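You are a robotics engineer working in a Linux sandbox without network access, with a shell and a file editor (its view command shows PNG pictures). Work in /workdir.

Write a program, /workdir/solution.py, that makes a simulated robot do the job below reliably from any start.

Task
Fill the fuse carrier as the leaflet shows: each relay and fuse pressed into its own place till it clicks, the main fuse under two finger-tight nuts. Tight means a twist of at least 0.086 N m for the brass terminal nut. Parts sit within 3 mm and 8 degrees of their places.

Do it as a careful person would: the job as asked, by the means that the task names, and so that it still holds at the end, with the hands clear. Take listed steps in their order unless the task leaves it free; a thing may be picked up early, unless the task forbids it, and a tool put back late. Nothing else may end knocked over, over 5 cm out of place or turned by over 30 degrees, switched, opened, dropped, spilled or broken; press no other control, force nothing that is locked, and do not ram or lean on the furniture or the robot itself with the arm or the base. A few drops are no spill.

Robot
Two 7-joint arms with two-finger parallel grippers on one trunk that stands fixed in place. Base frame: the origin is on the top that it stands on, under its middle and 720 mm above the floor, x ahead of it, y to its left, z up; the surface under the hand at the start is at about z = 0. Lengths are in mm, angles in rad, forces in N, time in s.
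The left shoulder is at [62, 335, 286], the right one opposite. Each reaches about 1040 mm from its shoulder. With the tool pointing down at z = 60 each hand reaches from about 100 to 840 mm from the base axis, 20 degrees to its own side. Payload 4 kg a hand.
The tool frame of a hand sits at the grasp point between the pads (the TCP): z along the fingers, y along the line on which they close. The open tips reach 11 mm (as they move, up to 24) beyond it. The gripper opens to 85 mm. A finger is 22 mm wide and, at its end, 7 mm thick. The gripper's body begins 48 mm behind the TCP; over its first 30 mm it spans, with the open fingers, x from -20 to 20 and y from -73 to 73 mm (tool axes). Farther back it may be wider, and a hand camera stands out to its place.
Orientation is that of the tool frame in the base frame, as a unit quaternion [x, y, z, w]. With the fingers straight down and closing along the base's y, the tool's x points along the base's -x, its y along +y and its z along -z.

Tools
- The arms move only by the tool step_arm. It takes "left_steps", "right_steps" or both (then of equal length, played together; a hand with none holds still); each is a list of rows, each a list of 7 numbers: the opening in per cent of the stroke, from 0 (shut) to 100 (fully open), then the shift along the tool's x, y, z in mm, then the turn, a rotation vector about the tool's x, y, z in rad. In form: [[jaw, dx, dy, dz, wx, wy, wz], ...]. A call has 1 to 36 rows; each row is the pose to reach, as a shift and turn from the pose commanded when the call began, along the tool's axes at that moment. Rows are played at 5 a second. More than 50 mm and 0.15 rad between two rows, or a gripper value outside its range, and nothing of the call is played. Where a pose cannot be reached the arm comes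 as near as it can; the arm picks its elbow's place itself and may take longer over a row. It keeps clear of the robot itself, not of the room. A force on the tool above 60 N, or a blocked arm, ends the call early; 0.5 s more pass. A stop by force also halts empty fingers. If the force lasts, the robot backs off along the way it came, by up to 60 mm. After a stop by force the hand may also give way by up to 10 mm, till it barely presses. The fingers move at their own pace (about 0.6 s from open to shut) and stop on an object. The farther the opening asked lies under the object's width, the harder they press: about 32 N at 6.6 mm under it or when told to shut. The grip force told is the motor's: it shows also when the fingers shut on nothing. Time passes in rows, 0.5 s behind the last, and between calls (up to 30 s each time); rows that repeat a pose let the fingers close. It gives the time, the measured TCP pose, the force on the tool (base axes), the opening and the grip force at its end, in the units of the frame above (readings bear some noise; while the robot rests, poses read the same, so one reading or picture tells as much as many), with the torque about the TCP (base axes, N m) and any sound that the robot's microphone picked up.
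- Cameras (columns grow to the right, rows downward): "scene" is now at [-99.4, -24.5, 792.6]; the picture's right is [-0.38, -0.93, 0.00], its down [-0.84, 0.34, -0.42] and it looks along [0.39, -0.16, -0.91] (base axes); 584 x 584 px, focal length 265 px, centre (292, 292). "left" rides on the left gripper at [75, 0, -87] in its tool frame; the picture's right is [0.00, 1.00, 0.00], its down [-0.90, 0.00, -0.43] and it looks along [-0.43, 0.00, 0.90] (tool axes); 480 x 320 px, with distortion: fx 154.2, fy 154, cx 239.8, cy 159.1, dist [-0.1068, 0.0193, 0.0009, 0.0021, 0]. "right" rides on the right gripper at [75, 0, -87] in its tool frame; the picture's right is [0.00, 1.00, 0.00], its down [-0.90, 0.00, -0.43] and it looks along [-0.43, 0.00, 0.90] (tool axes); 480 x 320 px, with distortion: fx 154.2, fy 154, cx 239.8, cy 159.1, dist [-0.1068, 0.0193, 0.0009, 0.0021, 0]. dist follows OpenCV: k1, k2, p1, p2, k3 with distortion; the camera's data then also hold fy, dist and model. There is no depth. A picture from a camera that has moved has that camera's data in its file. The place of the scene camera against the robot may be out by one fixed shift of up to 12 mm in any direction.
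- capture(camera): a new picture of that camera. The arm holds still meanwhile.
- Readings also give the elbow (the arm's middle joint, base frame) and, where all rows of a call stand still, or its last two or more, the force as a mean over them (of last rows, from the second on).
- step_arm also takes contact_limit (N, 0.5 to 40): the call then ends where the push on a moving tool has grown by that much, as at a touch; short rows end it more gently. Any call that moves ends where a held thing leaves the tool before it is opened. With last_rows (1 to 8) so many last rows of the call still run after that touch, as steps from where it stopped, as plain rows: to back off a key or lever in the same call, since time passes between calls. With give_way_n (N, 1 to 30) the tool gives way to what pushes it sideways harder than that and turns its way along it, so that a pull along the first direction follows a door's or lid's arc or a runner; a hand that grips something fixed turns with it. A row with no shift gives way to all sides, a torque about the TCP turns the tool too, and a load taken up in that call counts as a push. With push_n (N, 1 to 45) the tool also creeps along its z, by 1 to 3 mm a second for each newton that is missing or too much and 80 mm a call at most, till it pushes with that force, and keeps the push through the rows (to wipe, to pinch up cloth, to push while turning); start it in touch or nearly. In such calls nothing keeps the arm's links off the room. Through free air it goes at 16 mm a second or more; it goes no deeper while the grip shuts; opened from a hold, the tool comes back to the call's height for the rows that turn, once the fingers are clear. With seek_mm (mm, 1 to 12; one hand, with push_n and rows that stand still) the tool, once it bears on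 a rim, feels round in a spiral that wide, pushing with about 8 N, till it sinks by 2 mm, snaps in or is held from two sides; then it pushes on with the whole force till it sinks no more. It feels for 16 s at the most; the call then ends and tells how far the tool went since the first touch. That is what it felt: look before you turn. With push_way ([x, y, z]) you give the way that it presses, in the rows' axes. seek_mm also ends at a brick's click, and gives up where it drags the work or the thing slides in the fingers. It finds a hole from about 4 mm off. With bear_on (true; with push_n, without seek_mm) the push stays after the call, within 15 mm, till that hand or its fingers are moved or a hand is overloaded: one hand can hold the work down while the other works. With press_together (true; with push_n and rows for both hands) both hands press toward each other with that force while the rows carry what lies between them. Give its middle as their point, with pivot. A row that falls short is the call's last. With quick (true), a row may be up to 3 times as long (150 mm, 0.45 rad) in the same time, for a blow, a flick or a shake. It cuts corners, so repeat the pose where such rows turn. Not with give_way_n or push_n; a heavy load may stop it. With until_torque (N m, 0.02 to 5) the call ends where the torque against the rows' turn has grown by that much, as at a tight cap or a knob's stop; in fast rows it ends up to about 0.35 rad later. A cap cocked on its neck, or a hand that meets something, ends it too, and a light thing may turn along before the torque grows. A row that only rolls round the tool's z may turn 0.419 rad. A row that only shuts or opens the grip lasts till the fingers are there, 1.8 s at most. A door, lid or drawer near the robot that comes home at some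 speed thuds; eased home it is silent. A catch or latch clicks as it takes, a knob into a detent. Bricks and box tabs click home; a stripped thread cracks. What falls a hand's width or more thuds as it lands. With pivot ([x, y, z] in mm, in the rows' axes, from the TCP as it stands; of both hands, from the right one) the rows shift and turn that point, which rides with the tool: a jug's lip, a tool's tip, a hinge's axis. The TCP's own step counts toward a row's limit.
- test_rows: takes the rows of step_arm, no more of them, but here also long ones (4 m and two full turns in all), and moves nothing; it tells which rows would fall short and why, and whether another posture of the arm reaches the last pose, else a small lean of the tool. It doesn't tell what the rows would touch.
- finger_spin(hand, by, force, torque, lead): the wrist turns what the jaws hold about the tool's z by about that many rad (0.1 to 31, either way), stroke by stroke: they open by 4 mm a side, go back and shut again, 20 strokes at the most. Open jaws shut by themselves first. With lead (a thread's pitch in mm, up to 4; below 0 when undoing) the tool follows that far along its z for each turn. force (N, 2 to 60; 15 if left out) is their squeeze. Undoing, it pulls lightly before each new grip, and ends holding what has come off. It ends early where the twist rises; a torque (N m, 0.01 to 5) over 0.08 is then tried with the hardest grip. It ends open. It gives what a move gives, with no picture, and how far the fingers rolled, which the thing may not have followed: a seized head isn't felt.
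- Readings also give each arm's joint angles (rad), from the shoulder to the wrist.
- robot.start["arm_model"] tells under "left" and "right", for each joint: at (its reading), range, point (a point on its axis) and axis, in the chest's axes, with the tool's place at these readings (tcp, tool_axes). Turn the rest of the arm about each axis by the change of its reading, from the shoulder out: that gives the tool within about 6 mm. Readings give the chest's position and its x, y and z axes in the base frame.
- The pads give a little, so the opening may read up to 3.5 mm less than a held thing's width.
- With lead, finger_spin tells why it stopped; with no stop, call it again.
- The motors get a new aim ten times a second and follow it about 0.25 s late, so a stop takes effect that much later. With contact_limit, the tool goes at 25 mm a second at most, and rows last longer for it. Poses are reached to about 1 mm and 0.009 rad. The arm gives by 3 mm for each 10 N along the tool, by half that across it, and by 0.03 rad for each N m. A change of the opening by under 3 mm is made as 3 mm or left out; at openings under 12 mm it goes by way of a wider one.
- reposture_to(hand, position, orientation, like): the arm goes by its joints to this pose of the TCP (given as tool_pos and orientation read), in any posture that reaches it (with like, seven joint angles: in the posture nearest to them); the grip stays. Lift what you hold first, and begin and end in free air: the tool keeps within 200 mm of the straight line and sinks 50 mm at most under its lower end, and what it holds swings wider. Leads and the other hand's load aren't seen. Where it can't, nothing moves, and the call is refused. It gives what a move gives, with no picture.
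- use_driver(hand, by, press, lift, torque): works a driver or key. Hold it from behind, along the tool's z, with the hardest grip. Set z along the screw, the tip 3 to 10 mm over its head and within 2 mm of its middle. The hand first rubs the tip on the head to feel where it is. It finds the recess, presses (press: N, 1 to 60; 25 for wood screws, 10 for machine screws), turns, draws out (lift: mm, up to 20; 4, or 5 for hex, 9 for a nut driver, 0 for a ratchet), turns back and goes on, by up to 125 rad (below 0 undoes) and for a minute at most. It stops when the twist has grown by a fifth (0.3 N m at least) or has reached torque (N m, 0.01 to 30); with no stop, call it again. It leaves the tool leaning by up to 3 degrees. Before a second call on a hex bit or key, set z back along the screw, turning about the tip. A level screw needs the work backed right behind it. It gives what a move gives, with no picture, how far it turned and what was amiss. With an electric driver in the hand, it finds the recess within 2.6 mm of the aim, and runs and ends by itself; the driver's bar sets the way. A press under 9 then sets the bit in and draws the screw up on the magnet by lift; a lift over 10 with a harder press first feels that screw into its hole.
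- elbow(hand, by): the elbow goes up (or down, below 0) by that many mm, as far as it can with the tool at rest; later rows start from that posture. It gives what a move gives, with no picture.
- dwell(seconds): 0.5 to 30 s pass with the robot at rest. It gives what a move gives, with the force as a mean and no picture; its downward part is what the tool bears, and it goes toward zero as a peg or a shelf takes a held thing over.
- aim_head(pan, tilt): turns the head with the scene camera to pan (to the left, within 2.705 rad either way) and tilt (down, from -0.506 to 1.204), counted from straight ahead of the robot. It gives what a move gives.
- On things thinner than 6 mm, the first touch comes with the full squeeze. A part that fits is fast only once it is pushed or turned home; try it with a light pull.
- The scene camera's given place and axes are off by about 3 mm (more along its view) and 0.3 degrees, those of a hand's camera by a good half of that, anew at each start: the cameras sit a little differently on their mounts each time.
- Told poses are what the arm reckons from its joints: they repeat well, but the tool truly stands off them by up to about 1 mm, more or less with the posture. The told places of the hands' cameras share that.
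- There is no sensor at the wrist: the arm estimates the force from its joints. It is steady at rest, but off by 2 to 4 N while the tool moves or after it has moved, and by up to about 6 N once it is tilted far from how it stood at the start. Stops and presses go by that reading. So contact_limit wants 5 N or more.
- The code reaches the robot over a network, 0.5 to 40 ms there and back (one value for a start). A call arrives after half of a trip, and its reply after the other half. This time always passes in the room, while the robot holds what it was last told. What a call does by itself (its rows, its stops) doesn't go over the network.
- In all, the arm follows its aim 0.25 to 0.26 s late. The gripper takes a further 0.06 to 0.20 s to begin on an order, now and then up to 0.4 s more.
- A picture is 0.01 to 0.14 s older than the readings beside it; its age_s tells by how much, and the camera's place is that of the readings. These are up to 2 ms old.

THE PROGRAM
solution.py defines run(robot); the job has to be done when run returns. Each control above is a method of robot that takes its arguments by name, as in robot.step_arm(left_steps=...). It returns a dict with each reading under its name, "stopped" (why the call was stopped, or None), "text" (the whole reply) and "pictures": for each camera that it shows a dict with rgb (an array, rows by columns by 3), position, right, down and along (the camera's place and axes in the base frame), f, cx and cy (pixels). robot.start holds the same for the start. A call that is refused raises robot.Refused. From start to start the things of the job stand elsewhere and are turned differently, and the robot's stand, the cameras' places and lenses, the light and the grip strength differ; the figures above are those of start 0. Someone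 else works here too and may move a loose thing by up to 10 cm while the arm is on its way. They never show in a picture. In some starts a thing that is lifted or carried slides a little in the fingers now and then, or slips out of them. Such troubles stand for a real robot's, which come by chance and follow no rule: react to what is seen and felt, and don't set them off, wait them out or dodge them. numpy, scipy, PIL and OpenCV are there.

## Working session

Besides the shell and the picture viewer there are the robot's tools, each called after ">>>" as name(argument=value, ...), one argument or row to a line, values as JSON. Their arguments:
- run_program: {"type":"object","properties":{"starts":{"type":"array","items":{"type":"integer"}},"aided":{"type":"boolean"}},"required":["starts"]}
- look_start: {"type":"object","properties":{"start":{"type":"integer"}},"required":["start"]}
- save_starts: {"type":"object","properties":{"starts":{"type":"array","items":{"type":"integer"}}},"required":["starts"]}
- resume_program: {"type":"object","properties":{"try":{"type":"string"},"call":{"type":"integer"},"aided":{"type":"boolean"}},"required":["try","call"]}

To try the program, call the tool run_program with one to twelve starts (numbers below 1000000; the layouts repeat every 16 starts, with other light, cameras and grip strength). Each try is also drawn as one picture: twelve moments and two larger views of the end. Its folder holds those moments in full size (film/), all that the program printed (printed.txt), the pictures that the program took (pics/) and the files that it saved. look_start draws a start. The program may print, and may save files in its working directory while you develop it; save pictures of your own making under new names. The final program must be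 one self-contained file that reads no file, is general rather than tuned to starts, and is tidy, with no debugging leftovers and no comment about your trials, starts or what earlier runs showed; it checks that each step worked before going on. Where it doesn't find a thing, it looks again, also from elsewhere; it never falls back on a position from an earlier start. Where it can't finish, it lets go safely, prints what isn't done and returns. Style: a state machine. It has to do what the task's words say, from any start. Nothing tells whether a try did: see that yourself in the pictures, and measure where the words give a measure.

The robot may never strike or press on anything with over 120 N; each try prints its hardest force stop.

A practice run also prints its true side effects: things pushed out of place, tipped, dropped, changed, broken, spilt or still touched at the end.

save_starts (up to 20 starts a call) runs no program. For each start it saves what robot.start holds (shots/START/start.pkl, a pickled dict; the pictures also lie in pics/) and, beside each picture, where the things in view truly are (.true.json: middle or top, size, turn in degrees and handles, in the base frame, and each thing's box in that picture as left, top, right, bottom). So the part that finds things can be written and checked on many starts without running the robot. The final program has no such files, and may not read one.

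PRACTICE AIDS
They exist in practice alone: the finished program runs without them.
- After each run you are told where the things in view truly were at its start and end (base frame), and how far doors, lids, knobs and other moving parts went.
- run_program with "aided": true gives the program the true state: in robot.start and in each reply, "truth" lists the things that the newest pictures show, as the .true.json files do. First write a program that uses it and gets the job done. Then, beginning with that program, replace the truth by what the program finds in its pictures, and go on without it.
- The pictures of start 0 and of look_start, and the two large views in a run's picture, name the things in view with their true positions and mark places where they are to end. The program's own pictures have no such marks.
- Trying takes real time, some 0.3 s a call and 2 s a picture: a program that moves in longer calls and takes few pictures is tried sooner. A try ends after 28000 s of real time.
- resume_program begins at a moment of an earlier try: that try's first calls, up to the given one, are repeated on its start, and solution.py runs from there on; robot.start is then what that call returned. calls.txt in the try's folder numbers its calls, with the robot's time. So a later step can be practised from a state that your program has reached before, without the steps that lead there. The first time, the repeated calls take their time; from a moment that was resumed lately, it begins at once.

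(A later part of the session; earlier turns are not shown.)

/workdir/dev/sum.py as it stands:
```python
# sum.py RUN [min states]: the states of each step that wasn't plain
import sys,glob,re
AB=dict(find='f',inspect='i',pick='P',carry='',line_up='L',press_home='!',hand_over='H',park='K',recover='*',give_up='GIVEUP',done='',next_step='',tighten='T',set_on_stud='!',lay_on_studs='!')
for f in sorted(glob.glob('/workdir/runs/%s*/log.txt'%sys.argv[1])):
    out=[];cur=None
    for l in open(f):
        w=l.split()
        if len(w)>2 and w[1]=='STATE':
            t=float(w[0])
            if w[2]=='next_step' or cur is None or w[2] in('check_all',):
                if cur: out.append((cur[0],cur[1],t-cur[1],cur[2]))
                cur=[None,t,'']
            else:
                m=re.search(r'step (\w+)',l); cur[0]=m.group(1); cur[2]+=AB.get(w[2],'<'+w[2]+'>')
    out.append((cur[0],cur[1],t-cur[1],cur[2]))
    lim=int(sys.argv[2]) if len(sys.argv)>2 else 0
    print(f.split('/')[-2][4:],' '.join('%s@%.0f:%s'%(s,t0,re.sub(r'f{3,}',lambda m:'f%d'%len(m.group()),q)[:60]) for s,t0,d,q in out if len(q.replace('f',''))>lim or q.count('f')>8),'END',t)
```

>>> run_program(
  starts=[51,59,70,80,81,82,84,85,71,76,79,136],
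  aided=true,
)

```text
start 51: the program ran to its end; ended at 1639 s after 873 calls; force stops 0; side effects: none; picture: runs/027_start51/film.png
truly, at the start (base frame, mm): main fuse middle [412.0, 28.0, 7.0], turned -144.0 degrees; brass terminal nut middle [275.0, 323.0, 6.0], turned 141.0 degrees; brass terminal nut middle [199.0, 420.0, 6.0], turned -133.0 degrees; black relay middle [403.0, 227.0, 14.0], turned -138.0 degrees; grey relay middle [465.0, 374.0, 14.0], turned -140.0 degrees; black relay middle [353.0, 428.0, 14.0], turned 123.0 degrees; blue relay middle [466.0, 445.0, 14.0], turned -50.0 degrees; pink cartridge fuse middle [181.0, 317.0, 6.0], turned 69.0 degrees; green cartridge fuse middle [152.0, 377.0, 6.0], turned 36.0 degrees; yellow cartridge fuse middle [170.0, 212.0, 6.0], turned -35.0 degrees; green blade fuse middle [128.0, -30.0, 5.0], turned 168.0 degrees; yellow blade fuse middle [223.0, -278.0, 5.0], turned 104.0 degrees; red blade fuse middle [154.0, 67.0, 5.0], turned -115.0 degrees; orange blade fuse middle [393.0, -44.0, 5.0], turned 76.0 degrees; yellow blade fuse middle [91.0, -169.0, 5.0], turned 164.0 degrees; blue blade fuse middle [396.0, -107.0, 5.0], turned 167.0 degrees
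truly, at the end (base frame, mm): main fuse middle [272.0, 19.0, 50.0], turned 89.0 degrees; brass terminal nut middle [248.0, 19.0, 55.0], turned 32.0 degrees; black relay middle [313.0, 202.0, 50.0], turned -90.0 degrees; grey relay middle [313.0, 157.0, 50.0], turned -90.0 degrees; black relay middle [313.0, 112.0, 50.0], turned -90.0 degrees; blue relay middle [313.0, 67.0, 50.0], turned -90.0 degrees; pink cartridge fuse middle [318.0, 245.0, 42.0], turned -90.0 degrees; green cartridge fuse middle [273.0, 245.0, 41.0], turned -90.0 degrees; yellow cartridge fuse middle [228.0, 245.0, 41.0], turned 90.0 degrees; green blade fuse middle [238.0, 207.0, 46.0], turned -90.0 degrees; yellow blade fuse middle [238.0, 115.0, 46.0], turned -90.0 degrees; red blade fuse middle [239.0, 161.0, 46.0], turned -90.0 degrees; orange blade fuse middle [239.0, 138.0, 46.0], turned -90.0 degrees; yellow blade fuse middle [239.0, 184.0, 46.0], turned -90.0 degrees; blue blade fuse middle [238.0, 92.0, 46.0], turned -90.0 degrees; green blade fuse middle [238.0, 69.0, 46.0], turned -90.0 degrees
The carrier is filled.

start 59: the program ran to its end; ended at 1624 s after 885 calls; force stops 0; side effects: none; picture: runs/027_start59/film.png
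truly, at the start (base frame, mm): main fuse middle [294.0, -391.0, 7.0], turned -166.0 degrees; brass terminal nut middle [332.0, -108.0, 6.0], turned -121.0 degrees; brass terminal nut middle [308.0, 151.0, 6.0], turned 148.0 degrees; black relay middle [320.0, 29.0, 14.0], turned -93.0 degrees; grey relay middle [37.0, 184.0, 14.0], turned 178.0 degrees; black relay middle [1.0, 258.0, 14.0], turned -141.0 degrees; blue relay middle [258.0, 151.0, 14.0], turned 18.0 degrees; pink cartridge fuse middle [376.0, -12.0, 6.0], turned 98.0 degrees; green cartridge fuse middle [202.0, 175.0, 6.0], turned 47.0 degrees; yellow cartridge fuse middle [336.0, 281.0, 6.0], turned -123.0 degrees; green blade fuse middle [448.0, -234.0, 5.0], turned 50.0 degrees; yellow blade fuse middle [272.0, -273.0, 5.0], turned -131.0 degrees; red blade fuse middle [54.0, 78.0, 5.0], turned 112.0 degrees; yellow blade fuse middle [278.0, -198.0, 5.0], turned 43.0 degrees; blue blade fuse middle [188.0, -199.0, 5.0], turned 175.0 degrees; green blade fuse middle [-7.0, -174.0, 5.0], turned -160.0 degrees
truly, at the end (base frame, mm): main fuse middle [172.0, -131.0, 50.0], turned 90.0 degrees; brass terminal nut middle [147.0, -131.0, 55.0], turned 121.0 degrees; brass terminal nut middle [198.0, -131.0, 55.0], turned 132.0 degrees; black relay middle [213.0, 52.0, 50.0], turned -90.0 degrees; grey relay middle [213.0, 7.0, 50.0], turned -90.0 degrees; black relay middle [213.0, -38.0, 50.0], turned -90.0 degrees; blue relay middle [213.0, -83.0, 50.0], turned -90.0 degrees; pink cartridge fuse middle [218.0, 95.0, 41.0], turned -90.0 degrees; green cartridge fuse middle [173.0, 95.0, 41.0], turned -90.0 degrees; yellow cartridge fuse middle [128.0, 95.0, 41.0], turned -90.0 degrees; green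 blade fuse middle [138.0, -81.0, 46.0], turned -90.0 degrees; yellow blade fuse middle [138.0, -35.0, 46.0], turned -90.0 degrees; red blade fuse middle [138.0, 11.0, 46.0], turned -90.0 degrees; orange blade fuse middle [138.0, -12.0, 46.0], turned -90.0 degrees; yellow blade fuse middle [137.0, 34.0, 47.0], turned -90.0 degrees; blue blade fuse middle [138.0, -58.0, 46.0], turned -90.0 degrees
The carrier is filled.

start 70: the program ran to its end; ended at 2055 s after 1128 calls; force stops 0; side effects: none; picture: runs/027_start70/film.png
truly, at the start (base frame, mm): main fuse middle [419.0, -213.0, 7.0], turned 174.0 degrees; brass terminal nut middle [317.0, 316.0, 6.0], turned -163.0 degrees; black relay middle [199.0, 198.0, 14.0], turned 97.0 degrees; grey relay middle [457.0, 7.0, 14.0], turned -140.0 degrees; black relay middle [133.0, 10.0, 14.0], turned 170.0 degrees; blue relay middle [292.0, 253.0, 14.0], turned 72.0 degrees; pink cartridge fuse middle [350.0, 178.0, 6.0], turned -131.0 degrees; green cartridge fuse middle [153.0, 57.0, 6.0], turned -86.0 degrees; yellow cartridge fuse middle [185.0, -90.0, 6.0], turned -171.0 degrees; green blade fuse middle [433.0, -338.0, 5.0], turned 168.0 degrees; yellow blade fuse middle [414.0, -423.0, 5.0], turned 2.0 degrees; red blade fuse middle [368.0, -155.0, 5.0], turned -113.0 degrees; orange blade fuse middle [270.0, -238.0, 6.0], turned -90.0 degrees; yellow blade fuse middle [351.0, -227.0, 10.0], turned -37.0 degrees; blue blade fuse middle [13.0, -219.0, 5.0], turned -148.0 degrees; green blade fuse middle [137.0, -97.0, 5.0], turned -103.0 degrees
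truly, at the end (base frame, mm): main fuse middle [273.0, -182.0, 50.0], turned 90.0 degrees; brass terminal nut middle [298.0, -181.0, 55.0], turned 6.0 degrees; brass terminal nut middle [247.0, -181.0, 55.0], turned -80.0 degrees; black relay middle [313.0, -88.0, 50.0], turned -90.0 degrees; grey relay middle [313.0, -43.0, 50.0], turned -90.0 degrees; black relay middle [313.0, 2.0, 50.0], turned -90.0 degrees; blue relay middle [313.0, -133.0, 50.0], turned -90.0 degrees; pink cartridge fuse middle [318.0, 45.0, 41.0], turned -90.0 degrees; green cartridge fuse middle [273.0, 45.0, 41.0], turned -90.0 degrees; yellow cartridge fuse middle [228.0, 45.0, 42.0], turned -90.0 degrees; green blade fuse middle [239.0, -131.0, 46.0], turned -90.0 degrees; yellow blade fuse middle [239.0, -16.0, 46.0], turned -90.0 degrees; red blade fuse middle [239.0, -39.0, 47.0], turned 90.0 degrees; orange blade fuse middle [238.0, -62.0, 46.0], turned -90.0 degrees; yellow blade fuse middle [238.0, -85.0, 47.0], turned -90.0 degrees; blue blade fuse middle [239.0, -108.0, 46.0], turned -90.0 degrees
brass nut for (25, -108): the left arm finds no free way
black relay for (40, -14): the fingers shut at 40 mm, not at 28
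red blade fuse for (-35, 35): the fingers shut at 22 mm, not at 34
red blade fuse for (-35, 35): the left arm ended 353 mm from its aim: stopped (right hand): the held thing left the tool; the commanded pose is now the measured one
The carrier is filled.

start 80: the program ran to its end; ended at 1789 s after 947 calls; force stops 0; side effects: none; picture: runs/027_start80/film.png
truly, at the start (base frame, mm): main fuse middle [441.0, -341.0, 7.0], turned 94.0 degrees; brass terminal nut middle [426.0, -29.0, 6.0], turned 173.0 degrees; brass terminal nut middle [441.0, 125.0, 6.0], turned -128.0 degrees; black relay middle [366.0, 37.0, 14.0], turned 63.0 degrees; grey relay middle [218.0, 204.0, 14.0], turned -123.0 degrees; black relay middle [166.0, 69.0, 14.0], turned -154.0 degrees; blue relay middle [362.0, 165.0, 14.0], turned 109.0 degrees; pink cartridge fuse middle [269.0, 61.0, 6.0], turned -125.0 degrees; green cartridge fuse middle [280.0, 138.0, 6.0], turned 177.0 degrees; yellow cartridge fuse middle [96.0, -30.0, 6.0], turned -159.0 degrees; yellow blade fuse middle [372.0, -82.0, 5.0], turned -89.0 degrees; red blade fuse middle [108.0, -83.0, 5.0], turned 40.0 degrees; orange blade fuse middle [353.0, -427.0, 5.0], turned 11.0 degrees; yellow blade fuse middle [131.0, -618.0, 5.0], turned -96.0 degrees; blue blade fuse middle [160.0, -177.0, 5.0], turned -143.0 degrees; green blade fuse middle [426.0, -269.0, 5.0], turned -16.0 degrees
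truly, at the end (base frame, mm): main fuse middle [272.0, -282.0, 50.0], turned 90.0 degrees; brass terminal nut middle [247.0, -281.0, 55.0], turned -25.0 degrees; brass terminal nut middle [298.0, -281.0, 55.0], turned 34.0 degrees; black relay middle [313.0, -188.0, 50.0], turned -90.0 degrees; grey relay middle [313.0, -143.0, 50.0], turned -90.0 degrees; black relay middle [313.0, -98.0, 50.0], turned -90.0 degrees; blue relay middle [313.0, -233.0, 50.0], turned -90.0 degrees; pink cartridge fuse middle [318.0, -55.0, 42.0], turned -91.0 degrees; green cartridge fuse middle [273.0, -55.0, 41.0], turned 90.0 degrees; yellow cartridge fuse middle [228.0, -55.0, 41.0], turned -89.0 degrees; green blade fuse middle [238.0, -93.0, 46.0], turned -90.0 degrees; yellow blade fuse middle [238.0, -116.0, 46.0], turned 90.0 degrees; red blade fuse middle [239.0, -139.0, 46.0], turned -90.0 degrees; orange blade fuse middle [239.0, -162.0, 47.0], turned -90.0 degrees; yellow blade fuse middle [239.0, -185.0, 46.0], turned -90.0 degrees; blue blade fuse middle [239.0, -208.0, 46.0], turned -90.0 degrees
green cartridge fuse for (0, 119): the green cartridge fuse has left the fingers
The carrier is filled.

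start 81: the program ran to its end; ended at 1758 s after 946 calls; force stops 0; side effects: none; picture: runs/027_start81/film.png
truly, at the start (base frame, mm): main fuse middle [389.0, -37.0, 7.0], turned 142.0 degrees; brass terminal nut middle [364.0, 96.0, 6.0], turned -164.0 degrees; black relay middle [357.0, 205.0, 14.0], turned 163.0 degrees; grey relay middle [270.0, 307.0, 14.0], turned 4.0 degrees; blue relay middle [401.0, 312.0, 14.0], turned 78.0 degrees; pink cartridge fuse middle [86.0, 126.0, 6.0], turned 132.0 degrees; green cartridge fuse middle [227.0, 367.0, 6.0], turned -143.0 degrees; yellow cartridge fuse middle [314.0, 363.0, 6.0], turned -177.0 degrees; green blade fuse middle [35.0, -230.0, 5.0], turned 130.0 degrees; yellow blade fuse middle [390.0, 35.0, 5.0], turned 128.0 degrees; red blade fuse middle [139.0, 83.0, 8.0], turned 169.0 degrees; orange blade fuse middle [116.0, -11.0, 5.0], turned -10.0 degrees; yellow blade fuse middle [61.0, -67.0, 5.0], turned -25.0 degrees; blue blade fuse middle [351.0, -226.0, 5.0], turned 31.0 degrees; green blade fuse middle [172.0, -79.0, 11.0], turned -74.0 degrees; leaflet middle [553.0, 76.0, 133.0], turned -86.0 degrees
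truly, at the end (base frame, mm): main fuse middle [222.0, -32.0, 50.0], turned 90.0 degrees; brass terminal nut middle [197.0, -31.0, 55.0], turned 84.0 degrees; brass terminal nut middle [248.0, -31.0, 55.0], turned 71.0 degrees; black relay middle [263.0, 152.0, 50.0], turned -90.0 degrees; grey relay middle [263.0, 107.0, 51.0], turned -90.0 degrees; black relay middle [263.0, 62.0, 50.0], turned -90.0 degrees; blue relay middle [263.0, 17.0, 50.0], turned -90.0 degrees; yellow blade fuse middle [189.0, 134.0, 47.0], turned -90.0 degrees; yellow blade fuse middle [188.0, 65.0, 46.0], turned -90.0 degrees; blue blade fuse middle [189.0, 42.0, 46.0], turned -90.0 degrees; green blade fuse middle [189.0, 19.0, 46.0], turned -90.0 degrees; leaflet middle [553.0, 76.0, 133.0], turned -86.0 degrees
The carrier is filled.

start 82: the program ran to its end; ended at 1711 s after 913 calls; force stops 0; side effects: none; picture: runs/027_start82/film.png
truly, at the start (base frame, mm): main fuse middle [373.0, -285.0, 7.0], turned -52.0 degrees; brass terminal nut middle [389.0, 37.0, 6.0], turned -2.0 degrees; black relay middle [221.0, 221.0, 14.0], turned -37.0 degrees; grey relay middle [88.0, 45.0, 14.0], turned 70.0 degrees; black relay middle [233.0, 126.0, 14.0], turned -159.0 degrees; blue relay middle [448.0, -58.0, 14.0], turned -66.0 degrees; pink cartridge fuse middle [38.0, 106.0, 6.0], turned -90.0 degrees; green cartridge fuse middle [146.0, 2.0, 6.0], turned -177.0 degrees; yellow cartridge fuse middle [532.0, 117.0, 6.0], turned -43.0 degrees; green blade fuse middle [171.0, -90.0, 5.0], turned -129.0 degrees; yellow blade fuse middle [453.0, -172.0, 5.0], turned -6.0 degrees; red blade fuse middle [21.0, -181.0, 5.0], turned -66.0 degrees;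 orange blade fuse middle [372.0, -138.0, 5.0], turned 117.0 degrees; yellow blade fuse middle [135.0, -206.0, 5.0], turned -129.0 degrees; blue blade fuse middle [266.0, -474.0, 5.0], turned -90.0 degrees; green blade fuse middle [323.0, -493.0, 5.0], turned -4.0 degrees
truly, at the end (base frame, mm): main fuse middle [273.0, -182.0, 50.0], turned -90.0 degrees; brass terminal nut middle [298.0, -181.0, 55.0], turned -137.0 degrees; brass terminal nut middle [247.0, -181.0, 55.0], turned 130.0 degrees; black relay middle [313.0, -88.0, 50.0], turned -90.0 degrees; grey relay middle [313.0, -43.0, 50.0], turned -90.0 degrees; black relay middle [313.0, 2.0, 50.0], turned -90.0 degrees; blue relay middle [313.0, -133.0, 50.0], turned -90.0 degrees; pink cartridge fuse middle [318.0, 45.0, 41.0], turned -90.0 degrees; green cartridge fuse middle [273.0, 45.0, 41.0], turned -90.0 degrees; yellow cartridge fuse middle [228.0, 45.0, 41.0], turned -90.0 degrees; green blade fuse middle [238.0, 7.0, 46.0], turned -90.0 degrees; yellow blade fuse middle [238.0, -16.0, 46.0], turned -90.0 degrees; red blade fuse middle [238.0, -39.0, 46.0], turned -90.0 degrees; orange blade fuse middle [239.0, -62.0, 46.0], turned -90.0 degrees; yellow blade fuse middle [238.0, -85.0, 46.0], turned -90.0 degrees; blue blade fuse middle [239.0, -108.0, 47.0], turned -90.0 degrees
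orange blade fuse for (-35, 12): there is no room to take it
The carrier is filled.

start 84: the program ran to its end; ended at 1726 s after 901 calls; force stops 0; side effects: none; picture: runs/027_start84/film.png
truly, at the start (base frame, mm): main fuse middle [37.0, -626.0, 7.0], turned -54.0 degrees; brass terminal nut middle [389.0, 41.0, 6.0], turned 98.0 degrees; brass terminal nut middle [392.0, -184.0, 6.0], turned -5.0 degrees; black relay middle [77.0, 49.0, 14.0], turned -142.0 degrees; grey relay middle [304.0, -53.0, 14.0], turned -145.0 degrees; black relay middle [316.0, 66.0, 14.0], turned -89.0 degrees; blue relay middle [204.0, -15.0, 14.0], turned -13.0 degrees; pink cartridge fuse middle [100.0, -157.0, 6.0], turned 176.0 degrees; green cartridge fuse middle [48.0, -248.0, 6.0], turned -56.0 degrees; yellow cartridge fuse middle [387.0, -136.0, 6.0], turned -158.0 degrees; green blade fuse middle [146.0, -651.0, 5.0], turned 92.0 degrees; red blade fuse middle [414.0, -498.0, 5.0], turned -48.0 degrees; orange blade fuse middle [339.0, -686.0, 5.0], turned 111.0 degrees; yellow blade fuse middle [368.0, -430.0, 5.0], turned 24.0 degrees; blue blade fuse middle [156.0, -254.0, 5.0], turned 124.0 degrees; green blade fuse middle [189.0, -312.0, 8.0], turned 165.0 degrees
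truly, at the end (base frame, mm): main fuse middle [273.0, -382.0, 50.0], turned -90.0 degrees; brass terminal nut middle [298.0, -381.0, 55.0], turned 173.0 degrees; brass terminal nut middle [247.0, -381.0, 55.0], turned -54.0 degrees; black relay middle [313.0, -198.0, 50.0], turned -90.0 degrees; grey relay middle [313.0, -243.0, 50.0], turned -90.0 degrees; black relay middle [313.0, -288.0, 50.0], turned -90.0 degrees; blue relay middle [313.0, -333.0, 50.0], turned -90.0 degrees; pink cartridge fuse middle [318.0, -155.0, 41.0], turned -90.0 degrees; green cartridge fuse middle [273.0, -155.0, 41.0], turned -90.0 degrees; yellow cartridge fuse middle [228.0, -155.0, 41.0], turned -90.0 degrees; green blade fuse middle [239.0, -193.0, 46.0], turned -90.0 degrees; yellow blade fuse middle [238.0, -216.0, 46.0], turned -90.0 degrees; red blade fuse middle [239.0, -239.0, 46.0], turned -90.0 degrees; orange blade fuse middle [239.0, -262.0, 47.0], turned -90.0 degrees; yellow blade fuse middle [239.0, -285.0, 46.0], turned -90.0 degrees; blue blade fuse middle [239.0, -308.0, 46.0], turned -90.0 degrees
The carrier is filled.

start 85: the program ran to its end; ended at 1717 s after 908 calls; force stops 0; side effects: none; picture: runs/027_start85/film.png
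truly, at the start (base frame, mm): main fuse middle [385.0, -556.0, 7.0], turned -130.0 degrees; brass terminal nut middle [331.0, 55.0, 6.0], turned 136.0 degrees; brass terminal nut middle [94.0, -126.0, 6.0], turned 11.0 degrees; black relay middle [391.0, 169.0, 14.0], turned 43.0 degrees; grey relay middle [363.0, -155.0, 14.0], turned 107.0 degrees; black relay middle [80.0, 97.0, 14.0], turned 38.0 degrees; blue relay middle [266.0, 87.0, 14.0], turned -79.0 degrees; pink cartridge fuse middle [255.0, -43.0, 6.0], turned -30.0 degrees; green cartridge fuse middle [158.0, -135.0, 6.0], turned -38.0 degrees; yellow cartridge fuse middle [346.0, -8.0, 6.0], turned 162.0 degrees; green blade fuse middle [101.0, -550.0, 5.0], turned 102.0 degrees; yellow blade fuse middle [197.0, -430.0, 9.0], turned -155.0 degrees; red blade fuse middle [422.0, -178.0, 5.0], turned -57.0 degrees; orange blade fuse middle [426.0, -382.0, 5.0], turned -79.0 degrees; yellow blade fuse middle [120.0, -431.0, 5.0], turned -160.0 degrees; blue blade fuse middle [140.0, -613.0, 5.0], turned 48.0 degrees
truly, at the end (base frame, mm): main fuse middle [272.0, -381.0, 50.0], turned 90.0 degrees; brass terminal nut middle [247.0, -381.0, 55.0], turned -174.0 degrees; brass terminal nut middle [298.0, -381.0, 55.0], turned -114.0 degrees; black relay middle [313.0, -288.0, 50.0], turned -90.0 degrees; grey relay middle [313.0, -243.0, 50.0], turned -90.0 degrees; black relay middle [313.0, -198.0, 50.0], turned -90.0 degrees; blue relay middle [313.0, -333.0, 50.0], turned -90.0 degrees; pink cartridge fuse middle [318.0, -155.0, 41.0], turned -90.0 degrees; green cartridge fuse middle [273.0, -155.0, 41.0], turned -90.0 degrees; yellow cartridge fuse middle [228.0, -155.0, 41.0], turned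 -90.0 degrees; green blade fuse middle [238.0, -331.0, 47.0], turned -90.0 degrees; yellow blade fuse middle [238.0, -285.0, 46.0], turned -90.0 degrees; red blade fuse middle [238.0, -239.0, 46.0], turned -90.0 degrees; orange blade fuse middle [239.0, -262.0, 46.0], turned -90.0 degrees; yellow blade fuse middle [238.0, -216.0, 47.0], turned -90.0 degrees; blue blade fuse middle [238.0, -308.0, 46.0], turned -90.0 degrees
The carrier is filled.

start 71: the program ran to its end; ended at 2205 s after 1196 calls; force stops 0; side effects: none; picture: runs/027_start71/film.png
truly, at the start (base frame, mm): main fuse middle [97.0, -636.0, 7.0], turned -154.0 degrees; black relay middle [248.0, -5.0, 14.0], turned 133.0 degrees; grey relay middle [356.0, -14.0, 14.0], turned -82.0 degrees; black relay middle [45.0, -133.0, 14.0], turned 144.0 degrees; blue relay middle [287.0, 65.0, 14.0], turned 28.0 degrees; pink cartridge fuse middle [400.0, 51.0, 6.0], turned -20.0 degrees; green cartridge fuse middle [158.0, -4.0, 6.0], turned -106.0 degrees; yellow cartridge fuse middle [133.0, 113.0, 6.0], turned -75.0 degrees; green blade fuse middle [393.0, -420.0, 5.0], turned -132.0 degrees; yellow blade fuse middle [384.0, -296.0, 5.0], turned -50.0 degrees; red blade fuse middle [378.0, -129.0, 5.0], turned -73.0 degrees; orange blade fuse middle [329.0, -649.0, 5.0], turned -22.0 degrees; yellow blade fuse middle [336.0, -455.0, 5.0], turned 64.0 degrees; blue blade fuse middle [-2.0, -468.0, 5.0], turned 104.0 degrees; leaflet middle [537.0, -164.0, 133.0], turned -88.0 degrees
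truly, at the end (base frame, mm): main fuse middle [222.0, -332.0, 50.0], turned -90.0 degrees; brass terminal nut middle [248.0, -331.0, 55.0], turned -79.0 degrees; brass terminal nut middle [197.0, -331.0, 55.0], turned -110.0 degrees; black relay middle [263.0, -148.0, 50.0], turned -90.0 degrees; grey relay middle [263.0, -193.0, 50.0], turned -90.0 degrees; black relay middle [263.0, -238.0, 50.0], turned -91.0 degrees; blue relay middle [263.0, -283.0, 50.0], turned -90.0 degrees; pink cartridge fuse middle [268.0, -105.0, 41.0], turned -90.0 degrees; green cartridge fuse middle [223.0, -105.0, 41.0], turned -90.0 degrees; yellow cartridge fuse middle [178.0, -105.0, 41.0], turned -90.0 degrees; green blade fuse middle [188.0, -281.0, 46.0], turned -90.0 degrees; yellow blade fuse middle [188.0, -166.0, 46.0], turned -90.0 degrees; red blade fuse middle [188.0, -189.0, 46.0], turned -90.0 degrees; orange blade fuse middle [189.0, -212.0, 46.0], turned -90.0 degrees; yellow blade fuse middle [188.0, -235.0, 46.0], turned -90.0 degrees; blue blade fuse middle [188.0, -258.0, 46.0], turned -90.0 degrees
brass nut for (-25, -108): the brass nut has left the fingers
brass nut for (-25, -108): the left hand ended 8 mm from its aim: None
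brass nut for (-25, -108): the left hand ended 9 mm from its aim: None
brass nut for (-25, -108): the left hand ended 9 mm from its aim: None
brass nut for (-25, -108): the left hand ended 8 mm from its aim: None
brass nut for (-25, -108): the left hand ended 8 mm from its aim: None
brass nut for (-25, -108): the left hand ended 9 mm from its aim: None
brass nut for (-25, -108): the left hand ended 9 mm from its aim: None
brass nut for (-25, -108): the left hand ended 9 mm from its aim: None
brass nut for (-25, -108): the left hand ended 8 mm from its aim: None
brass nut for (-25, -108): the left hand ended 8 mm from its aim: None
brass nut for (-25, -108): the left hand ended 9 mm from its aim: None
brass nut for (-25, -108): the left hand ended 9 mm from its aim: None
grey relay for (40, 31): the grey relay has left the fingers
grey relay for (40, 31): the grey relay has left the fingers
The carrier is filled.

start 76: the program ran to its end; ended at 1789 s after 926 calls; force stops 0; side effects: none; picture: runs/027_start76/film.png
truly, at the start (base frame, mm): main fuse middle [22.0, -545.0, 7.0], turned -96.0 degrees; brass terminal nut middle [410.0, -212.0, 6.0], turned -103.0 degrees; brass terminal nut middle [405.0, -119.0, 6.0], turned 113.0 degrees; black relay middle [88.0, -35.0, 14.0], turned 59.0 degrees; grey relay middle [327.0, -20.0, 14.0], turned 10.0 degrees; black relay middle [105.0, -126.0, 14.0], turned 9.0 degrees; blue relay middle [17.0, -84.0, 14.0], turned 2.0 degrees; pink cartridge fuse middle [260.0, 168.0, 6.0], turned 153.0 degrees; green cartridge fuse middle [230.0, 40.0, 6.0], turned -49.0 degrees; yellow cartridge fuse middle [92.0, -257.0, 6.0], turned -158.0 degrees; green blade fuse middle [346.0, -361.0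, 5.0], turned 72.0 degrees; yellow blade fuse middle [384.0, -288.0, 5.0], turned 79.0 degrees; red blade fuse middle [37.0, -240.0, 5.0], turned 5.0 degrees; orange blade fuse middle [11.0, -442.0, 5.0], turned -55.0 degrees; yellow blade fuse middle [352.0, -495.0, 5.0], turned -40.0 degrees; blue blade fuse middle [248.0, -644.0, 5.0], turned -165.0 degrees
truly, at the end (base frame, mm): main fuse middle [224.0, -331.0, 50.0], turned -90.0 degrees; brass terminal nut middle [248.0, -331.0, 55.0], turned 163.0 degrees; brass terminal nut middle [197.0, -331.0, 55.0], turned 175.0 degrees; black relay middle [263.0, -238.0, 50.0], turned -90.0 degrees; grey relay middle [263.0, -193.0, 50.0], turned -90.0 degrees; black relay middle [263.0, -148.0, 50.0], turned -90.0 degrees; blue relay middle [263.0, -283.0, 50.0], turned -90.0 degrees; pink cartridge fuse middle [268.0, -105.0, 41.0], turned -90.0 degrees; green cartridge fuse middle [223.0, -105.0, 41.0], turned -90.0 degrees; yellow cartridge fuse middle [178.0, -105.0, 41.0], turned -90.0 degrees; green blade fuse middle [188.0, -281.0, 47.0], turned -90.0 degrees; yellow blade fuse middle [188.0, -235.0, 46.0], turned -90.0 degrees; red blade fuse middle [189.0, -189.0, 47.0], turned -90.0 degrees; orange blade fuse middle [189.0, -212.0, 46.0], turned -90.0 degrees; yellow blade fuse middle [189.0, -166.0, 46.0], turned -90.0 degrees; blue blade fuse middle [188.0, -258.0, 46.0], turned -90.0 degrees
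red blade fuse for (-35, 35): the fingers shut at 0 mm, not at 27
The carrier is filled.

start 79: the program ran to its end; ended at 1778 s after 944 calls; force stops 0; side effects: none; picture: runs/027_start79/film.png
truly, at the start (base frame, mm): main fuse middle [508.0, -366.0, 7.0], turned -159.0 degrees; brass terminal nut middle [228.0, 240.0, 6.0], turned -83.0 degrees; brass terminal nut middle [213.0, 206.0, 6.0], turned 87.0 degrees; black relay middle [230.0, 139.0, 14.0], turned -27.0 degrees; grey relay middle [312.0, 148.0, 14.0], turned -135.0 degrees; black relay middle [470.0, 260.0, 14.0], turned 24.0 degrees; blue relay middle [368.0, 337.0, 14.0], turned -155.0 degrees; pink cartridge fuse middle [374.0, 42.0, 6.0], turned -33.0 degrees; green cartridge fuse middle [169.0, 27.0, 6.0], turned 17.0 degrees; yellow cartridge fuse middle [179.0, 385.0, 6.0], turned 67.0 degrees; green blade fuse middle [178.0, -468.0, 5.0], turned -177.0 degrees; yellow blade fuse middle [215.0, -248.0, 5.0], turned -173.0 degrees; red blade fuse middle [411.0, -322.0, 5.0], turned 143.0 degrees; orange blade fuse middle [313.0, -231.0, 11.0], turned -106.0 degrees; yellow blade fuse middle [269.0, -239.0, 6.0], turned -92.0 degrees; blue blade fuse middle [133.0, -156.0, 5.0], turned -13.0 degrees
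truly, at the end (base frame, mm): main fuse middle [274.0, -181.0, 50.0], turned 90.0 degrees; brass terminal nut middle [298.0, -181.0, 55.0], turned 9.0 degrees; brass terminal nut middle [248.0, -181.0, 55.0], turned -50.0 degrees; black relay middle [313.0, 2.0, 50.0], turned -90.0 degrees; grey relay middle [313.0, -43.0, 50.0], turned -90.0 degrees; black relay middle [313.0, -88.0, 50.0], turned -90.0 degrees; blue relay middle [313.0, -133.0, 50.0], turned -90.0 degrees; pink cartridge fuse middle [318.0, 45.0, 41.0], turned -90.0 degrees; green cartridge fuse middle [273.0, 45.0, 41.0], turned -90.0 degrees; yellow cartridge fuse middle [228.0, 45.0, 41.0], turned -90.0 degrees; green blade fuse middle [239.0, -131.0, 47.0], turned -90.0 degrees; yellow blade fuse middle [239.0, -16.0, 46.0], turned 90.0 degrees; red blade fuse middle [239.0, -39.0, 46.0], turned -90.0 degrees; orange blade fuse middle [239.0, -62.0, 46.0], turned -90.0 degrees; yellow blade fuse middle [239.0, -85.0, 46.0], turned -90.0 degrees; blue blade fuse middle [239.0, -108.0, 47.0], turned -90.0 degrees
yellow blade fuse for (-35, 58): the fingers shut at 0 mm, not at 21
orange blade fuse for (-35, 12): the fingers shut at 0 mm, not at 25
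The carrier is filled.

start 136: the program ran to its end; ended at 1688 s after 875 calls; force stops 0; side effects: none; picture: runs/027_start136/film.png
truly, at the start (base frame, mm): main fuse middle [96.0, -75.0, 7.0], turned 161.0 degrees; brass terminal nut middle [272.0, 345.0, 6.0], turned -41.0 degrees; brass terminal nut middle [369.0, 306.0, 6.0], turned 115.0 degrees; black relay middle [73.0, 118.0, 14.0], turned 115.0 degrees; grey relay middle [432.0, 137.0, 14.0], turned 52.0 degrees; black relay middle [446.0, 334.0, 14.0], turned 129.0 degrees; blue relay middle [319.0, 352.0, 14.0], turned 107.0 degrees; pink cartridge fuse middle [424.0, 61.0, 6.0], turned -70.0 degrees; green cartridge fuse middle [161.0, 155.0, 6.0], turned -24.0 degrees; yellow cartridge fuse middle [134.0, 93.0, 6.0], turned -102.0 degrees; green blade fuse middle [430.0, -25.0, 5.0], turned -80.0 degrees; yellow blade fuse middle [154.0, -275.0, 5.0], turned 47.0 degrees; red blade fuse middle [272.0, -394.0, 5.0], turned -118.0 degrees; orange blade fuse middle [450.0, -217.0, 5.0], turned -164.0 degrees; yellow blade fuse middle [278.0, -188.0, 23.0], turned 90.0 degrees; blue blade fuse middle [365.0, -7.0, 5.0], turned -96.0 degrees
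truly, at the end (base frame, mm): main fuse middle [272.0, -81.0, 50.0], turned 90.0 degrees; brass terminal nut middle [247.0, -81.0, 55.0], turned 130.0 degrees; brass terminal nut middle [298.0, -81.0, 55.0], turned 100.0 degrees; black relay middle [313.0, 12.0, 50.0], turned -90.0 degrees; grey relay middle [313.0, 57.0, 50.0], turned -90.0 degrees; black relay middle [313.0, 102.0, 50.0], turned -90.0 degrees; blue relay middle [313.0, -33.0, 50.0], turned -90.0 degrees; pink cartridge fuse middle [318.0, 145.0, 41.0], turned -90.0 degrees; green cartridge fuse middle [273.0, 145.0, 41.0], turned -90.0 degrees; yellow cartridge fuse middle [228.0, 145.0, 41.0], turned -90.0 degrees; green blade fuse middle [239.0, 107.0, 47.0], turned -90.0 degrees; yellow blade fuse middle [239.0, 15.0, 46.0], turned -90.0 degrees; red blade fuse middle [238.0, 61.0, 46.0], turned -90.0 degrees; orange blade fuse middle [238.0, 38.0, 47.0], turned -90.0 degrees; yellow blade fuse middle [238.0, 84.0, 47.0], turned 90.0 degrees; blue blade fuse middle [238.0, -8.0, 46.0], turned -90.0 degrees
blue relay for (40, -59): the blue relay has left the fingers
The carrier is filled.
```

```bash
cd /workdir && python3 dev/sum.py 027 | cut -c1-220 | head -120; wc -l src/*.py
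```

```text
start136 None@0:<calibrate> 0@42:fiPL! 1@93:fiPL!T 2@313:fiPL!T 3@536:fiPHL! 4@602:fiPHL! 5@672:fiPHL! 6@745:fiPHL*fifiPHL! 7@867:fiPHL! 8@932:fiPHL! 9@1001:fiPHL! 10@1075:fiPHL! 11@1148:fiPL! 12@1235:fiffiPKiPHL! 13@135
start51 None@0:<calibrate> 0@44:fiPL! 1@95:fiPL!T 2@377:fiPL!T 3@577:fiPHL! 4@657:fifiPHL! 5@733:fiPHL! 6@808:fiPHL! 7@881:fiPHL! 8@965:fiPHL! 9@1033:fiPHL! 10@1106:fiPHL! 11@1176:fiPHL! 12@1256:fiPKiPHL! 13@1342:fiPHL! 
start59 None@0:<calibrate> 0@43:fififfiPL! 1@112:fiPL!T 2@316:fiPL!T 3@514:fiPHL! 4@586:fiiPHL! 5@662:fiPHL! 6@745:fiPHL! 7@817:fiPHL! 8@889:fifiPHL! 9@981:fiPHL! 10@1043:fiPHL! 11@1113:fiPHL! 12@1184:fiPKiPHL! 13@1279:f
start70 None@0:<calibrate> 0@42:fiPL! 1@93:fififififififfiPL!T 2@369:f3if11ififififif6*f7ififififiPL!T 3@794:fiPHL! 4@868:fiiiPHL! 5@964:fiP*fiPHL! 6@1072:fiPHL! 7@1145:fiPHL! 8@1211:fiPHL! 9@1273:fiPKiPHL! 10@1384:fiPHL
start71 None@0:<calibrate> 0@43:fiffiPL! 1@107:fiPL*fiPL!T*T*T*T*T*T*T*T*T*T*T*T*GIVEUP 2@263:fiPL!T 3@472:fiPHL! 4@556:fiPHL*fifiiPHL*ffiPHL! 5@790:fiPHKiPL! 6@902:fiPHL! 7@980:fiPHL! 8@1059:fiPHL! 9@1136:fiPHL! 10@1216
start76 None@0:<calibrate> 0@42:fiffiPL! 1@104:fiPL!T 2@318:fiPL!T 3@519:fiPHL! 4@589:fiPHL! 5@665:fiPKiPHL! 6@775:fiPKiPHL! 7@894:fiPHL! 8@971:fiPHL! 9@1044:fiPKiPHL! 10@1157:fiPHL! 11@1224:fiPHL! 12@1296:fiP*fiPKiPHL! 
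start79 None@0:<calibrate> 0@43:fififfiPL! 1@108:fiPL!T 2@317:fiPL!T 3@522:fiPHL! 4@598:fiiPHL! 5@695:f3iPHL! 6@778:fiPHL! 7@850:fiPHL! 8@916:fiPHL! 9@984:fiPHL! 10@1082:fiPHL! 11@1155:fiP*fiPKiPHL! 12@1297:fiPHL! 13@135
start80 None@0:<calibrate> 0@44:fiPL! 1@86:fiPL!T 2@311:fififfififfiPL!T 3@577:fiPHL! 4@658:fiiiPHL! 5@757:fiPHL! 6@850:fiPHL! 7@926:fiPHL! 8@994:fiPH*fififfiPHL! 9@1106:fiPHL! 10@1176:fiPKiPHL! 11@1279:fiPKiPHL! 12@1397
start81 None@0:<calibrate> 0@45:fiPL! 1@92:fiPL!T 2@294:fifififfif10iPL!T 3@576:fiPHL! 4@655:fiPHL! 5@722:fiPHL! 6@804:fiPHL! 7@870:fiPHL! 8@952:fiPHL! 9@1018:fiPHL! 10@1099:fiPHL! 11@1181:fiPHL! 12@1266:fiPKiPHL! 13@137
start82 None@0:<calibrate> 0@42:fiPL! 1@88:fiPL!T 2@290:fififififiPL!T 3@543:fiPHL! 4@618:fiPHL! 5@695:fiPHL! 6@768:fiPHKiPL! 7@862:fiPHL! 8@930:fiPHKiPHL! 9@1046:fiPHL! 10@1111:fiPKiPHL! 11@1234:fiPHL! 12@1306:fiPHL! 13
start84 None@0:<calibrate> 0@42:fiffiPL! 1@103:fiPL!T 2@301:fiPL!T 3@508:fiPHL! 4@590:fiPHL! 5@666:fiPHL! 6@754:fiPHL! 7@823:fiPHL! 8@903:fiPHL! 9@980:fiPHL! 10@1047:fiPHL! 11@1122:fiPKiPHL! 12@1232:fiPHL! 13@1308:fiPHL!
start85 None@0:<calibrate> 0@42:fififif3iPL! 1@114:fiPL!T 2@319:fiPL!T 3@522:fiffiPHL! 4@620:fiPKiPHL! 5@753:ffiPHL! 6@827:fiPHL! 7@894:fiPHL! 8@964:fiPHL! 9@1034:fiPHL! 10@1103:fiPHL! 11@1181:fiPKiPHL! 12@1289:fiPHHL! 1
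   111 src/10_base.py
   189 src/15_shapes.py
    62 src/20_chain.py
   117 src/25_room.py
   154 src/30_view.py
   159 src/35_furniture.py
   450 src/40_parts.py
   495 src/45_arm.py
   376 src/50_plan.py
    37 src/55_search.py
   498 src/60_job.py
  2648 total
```

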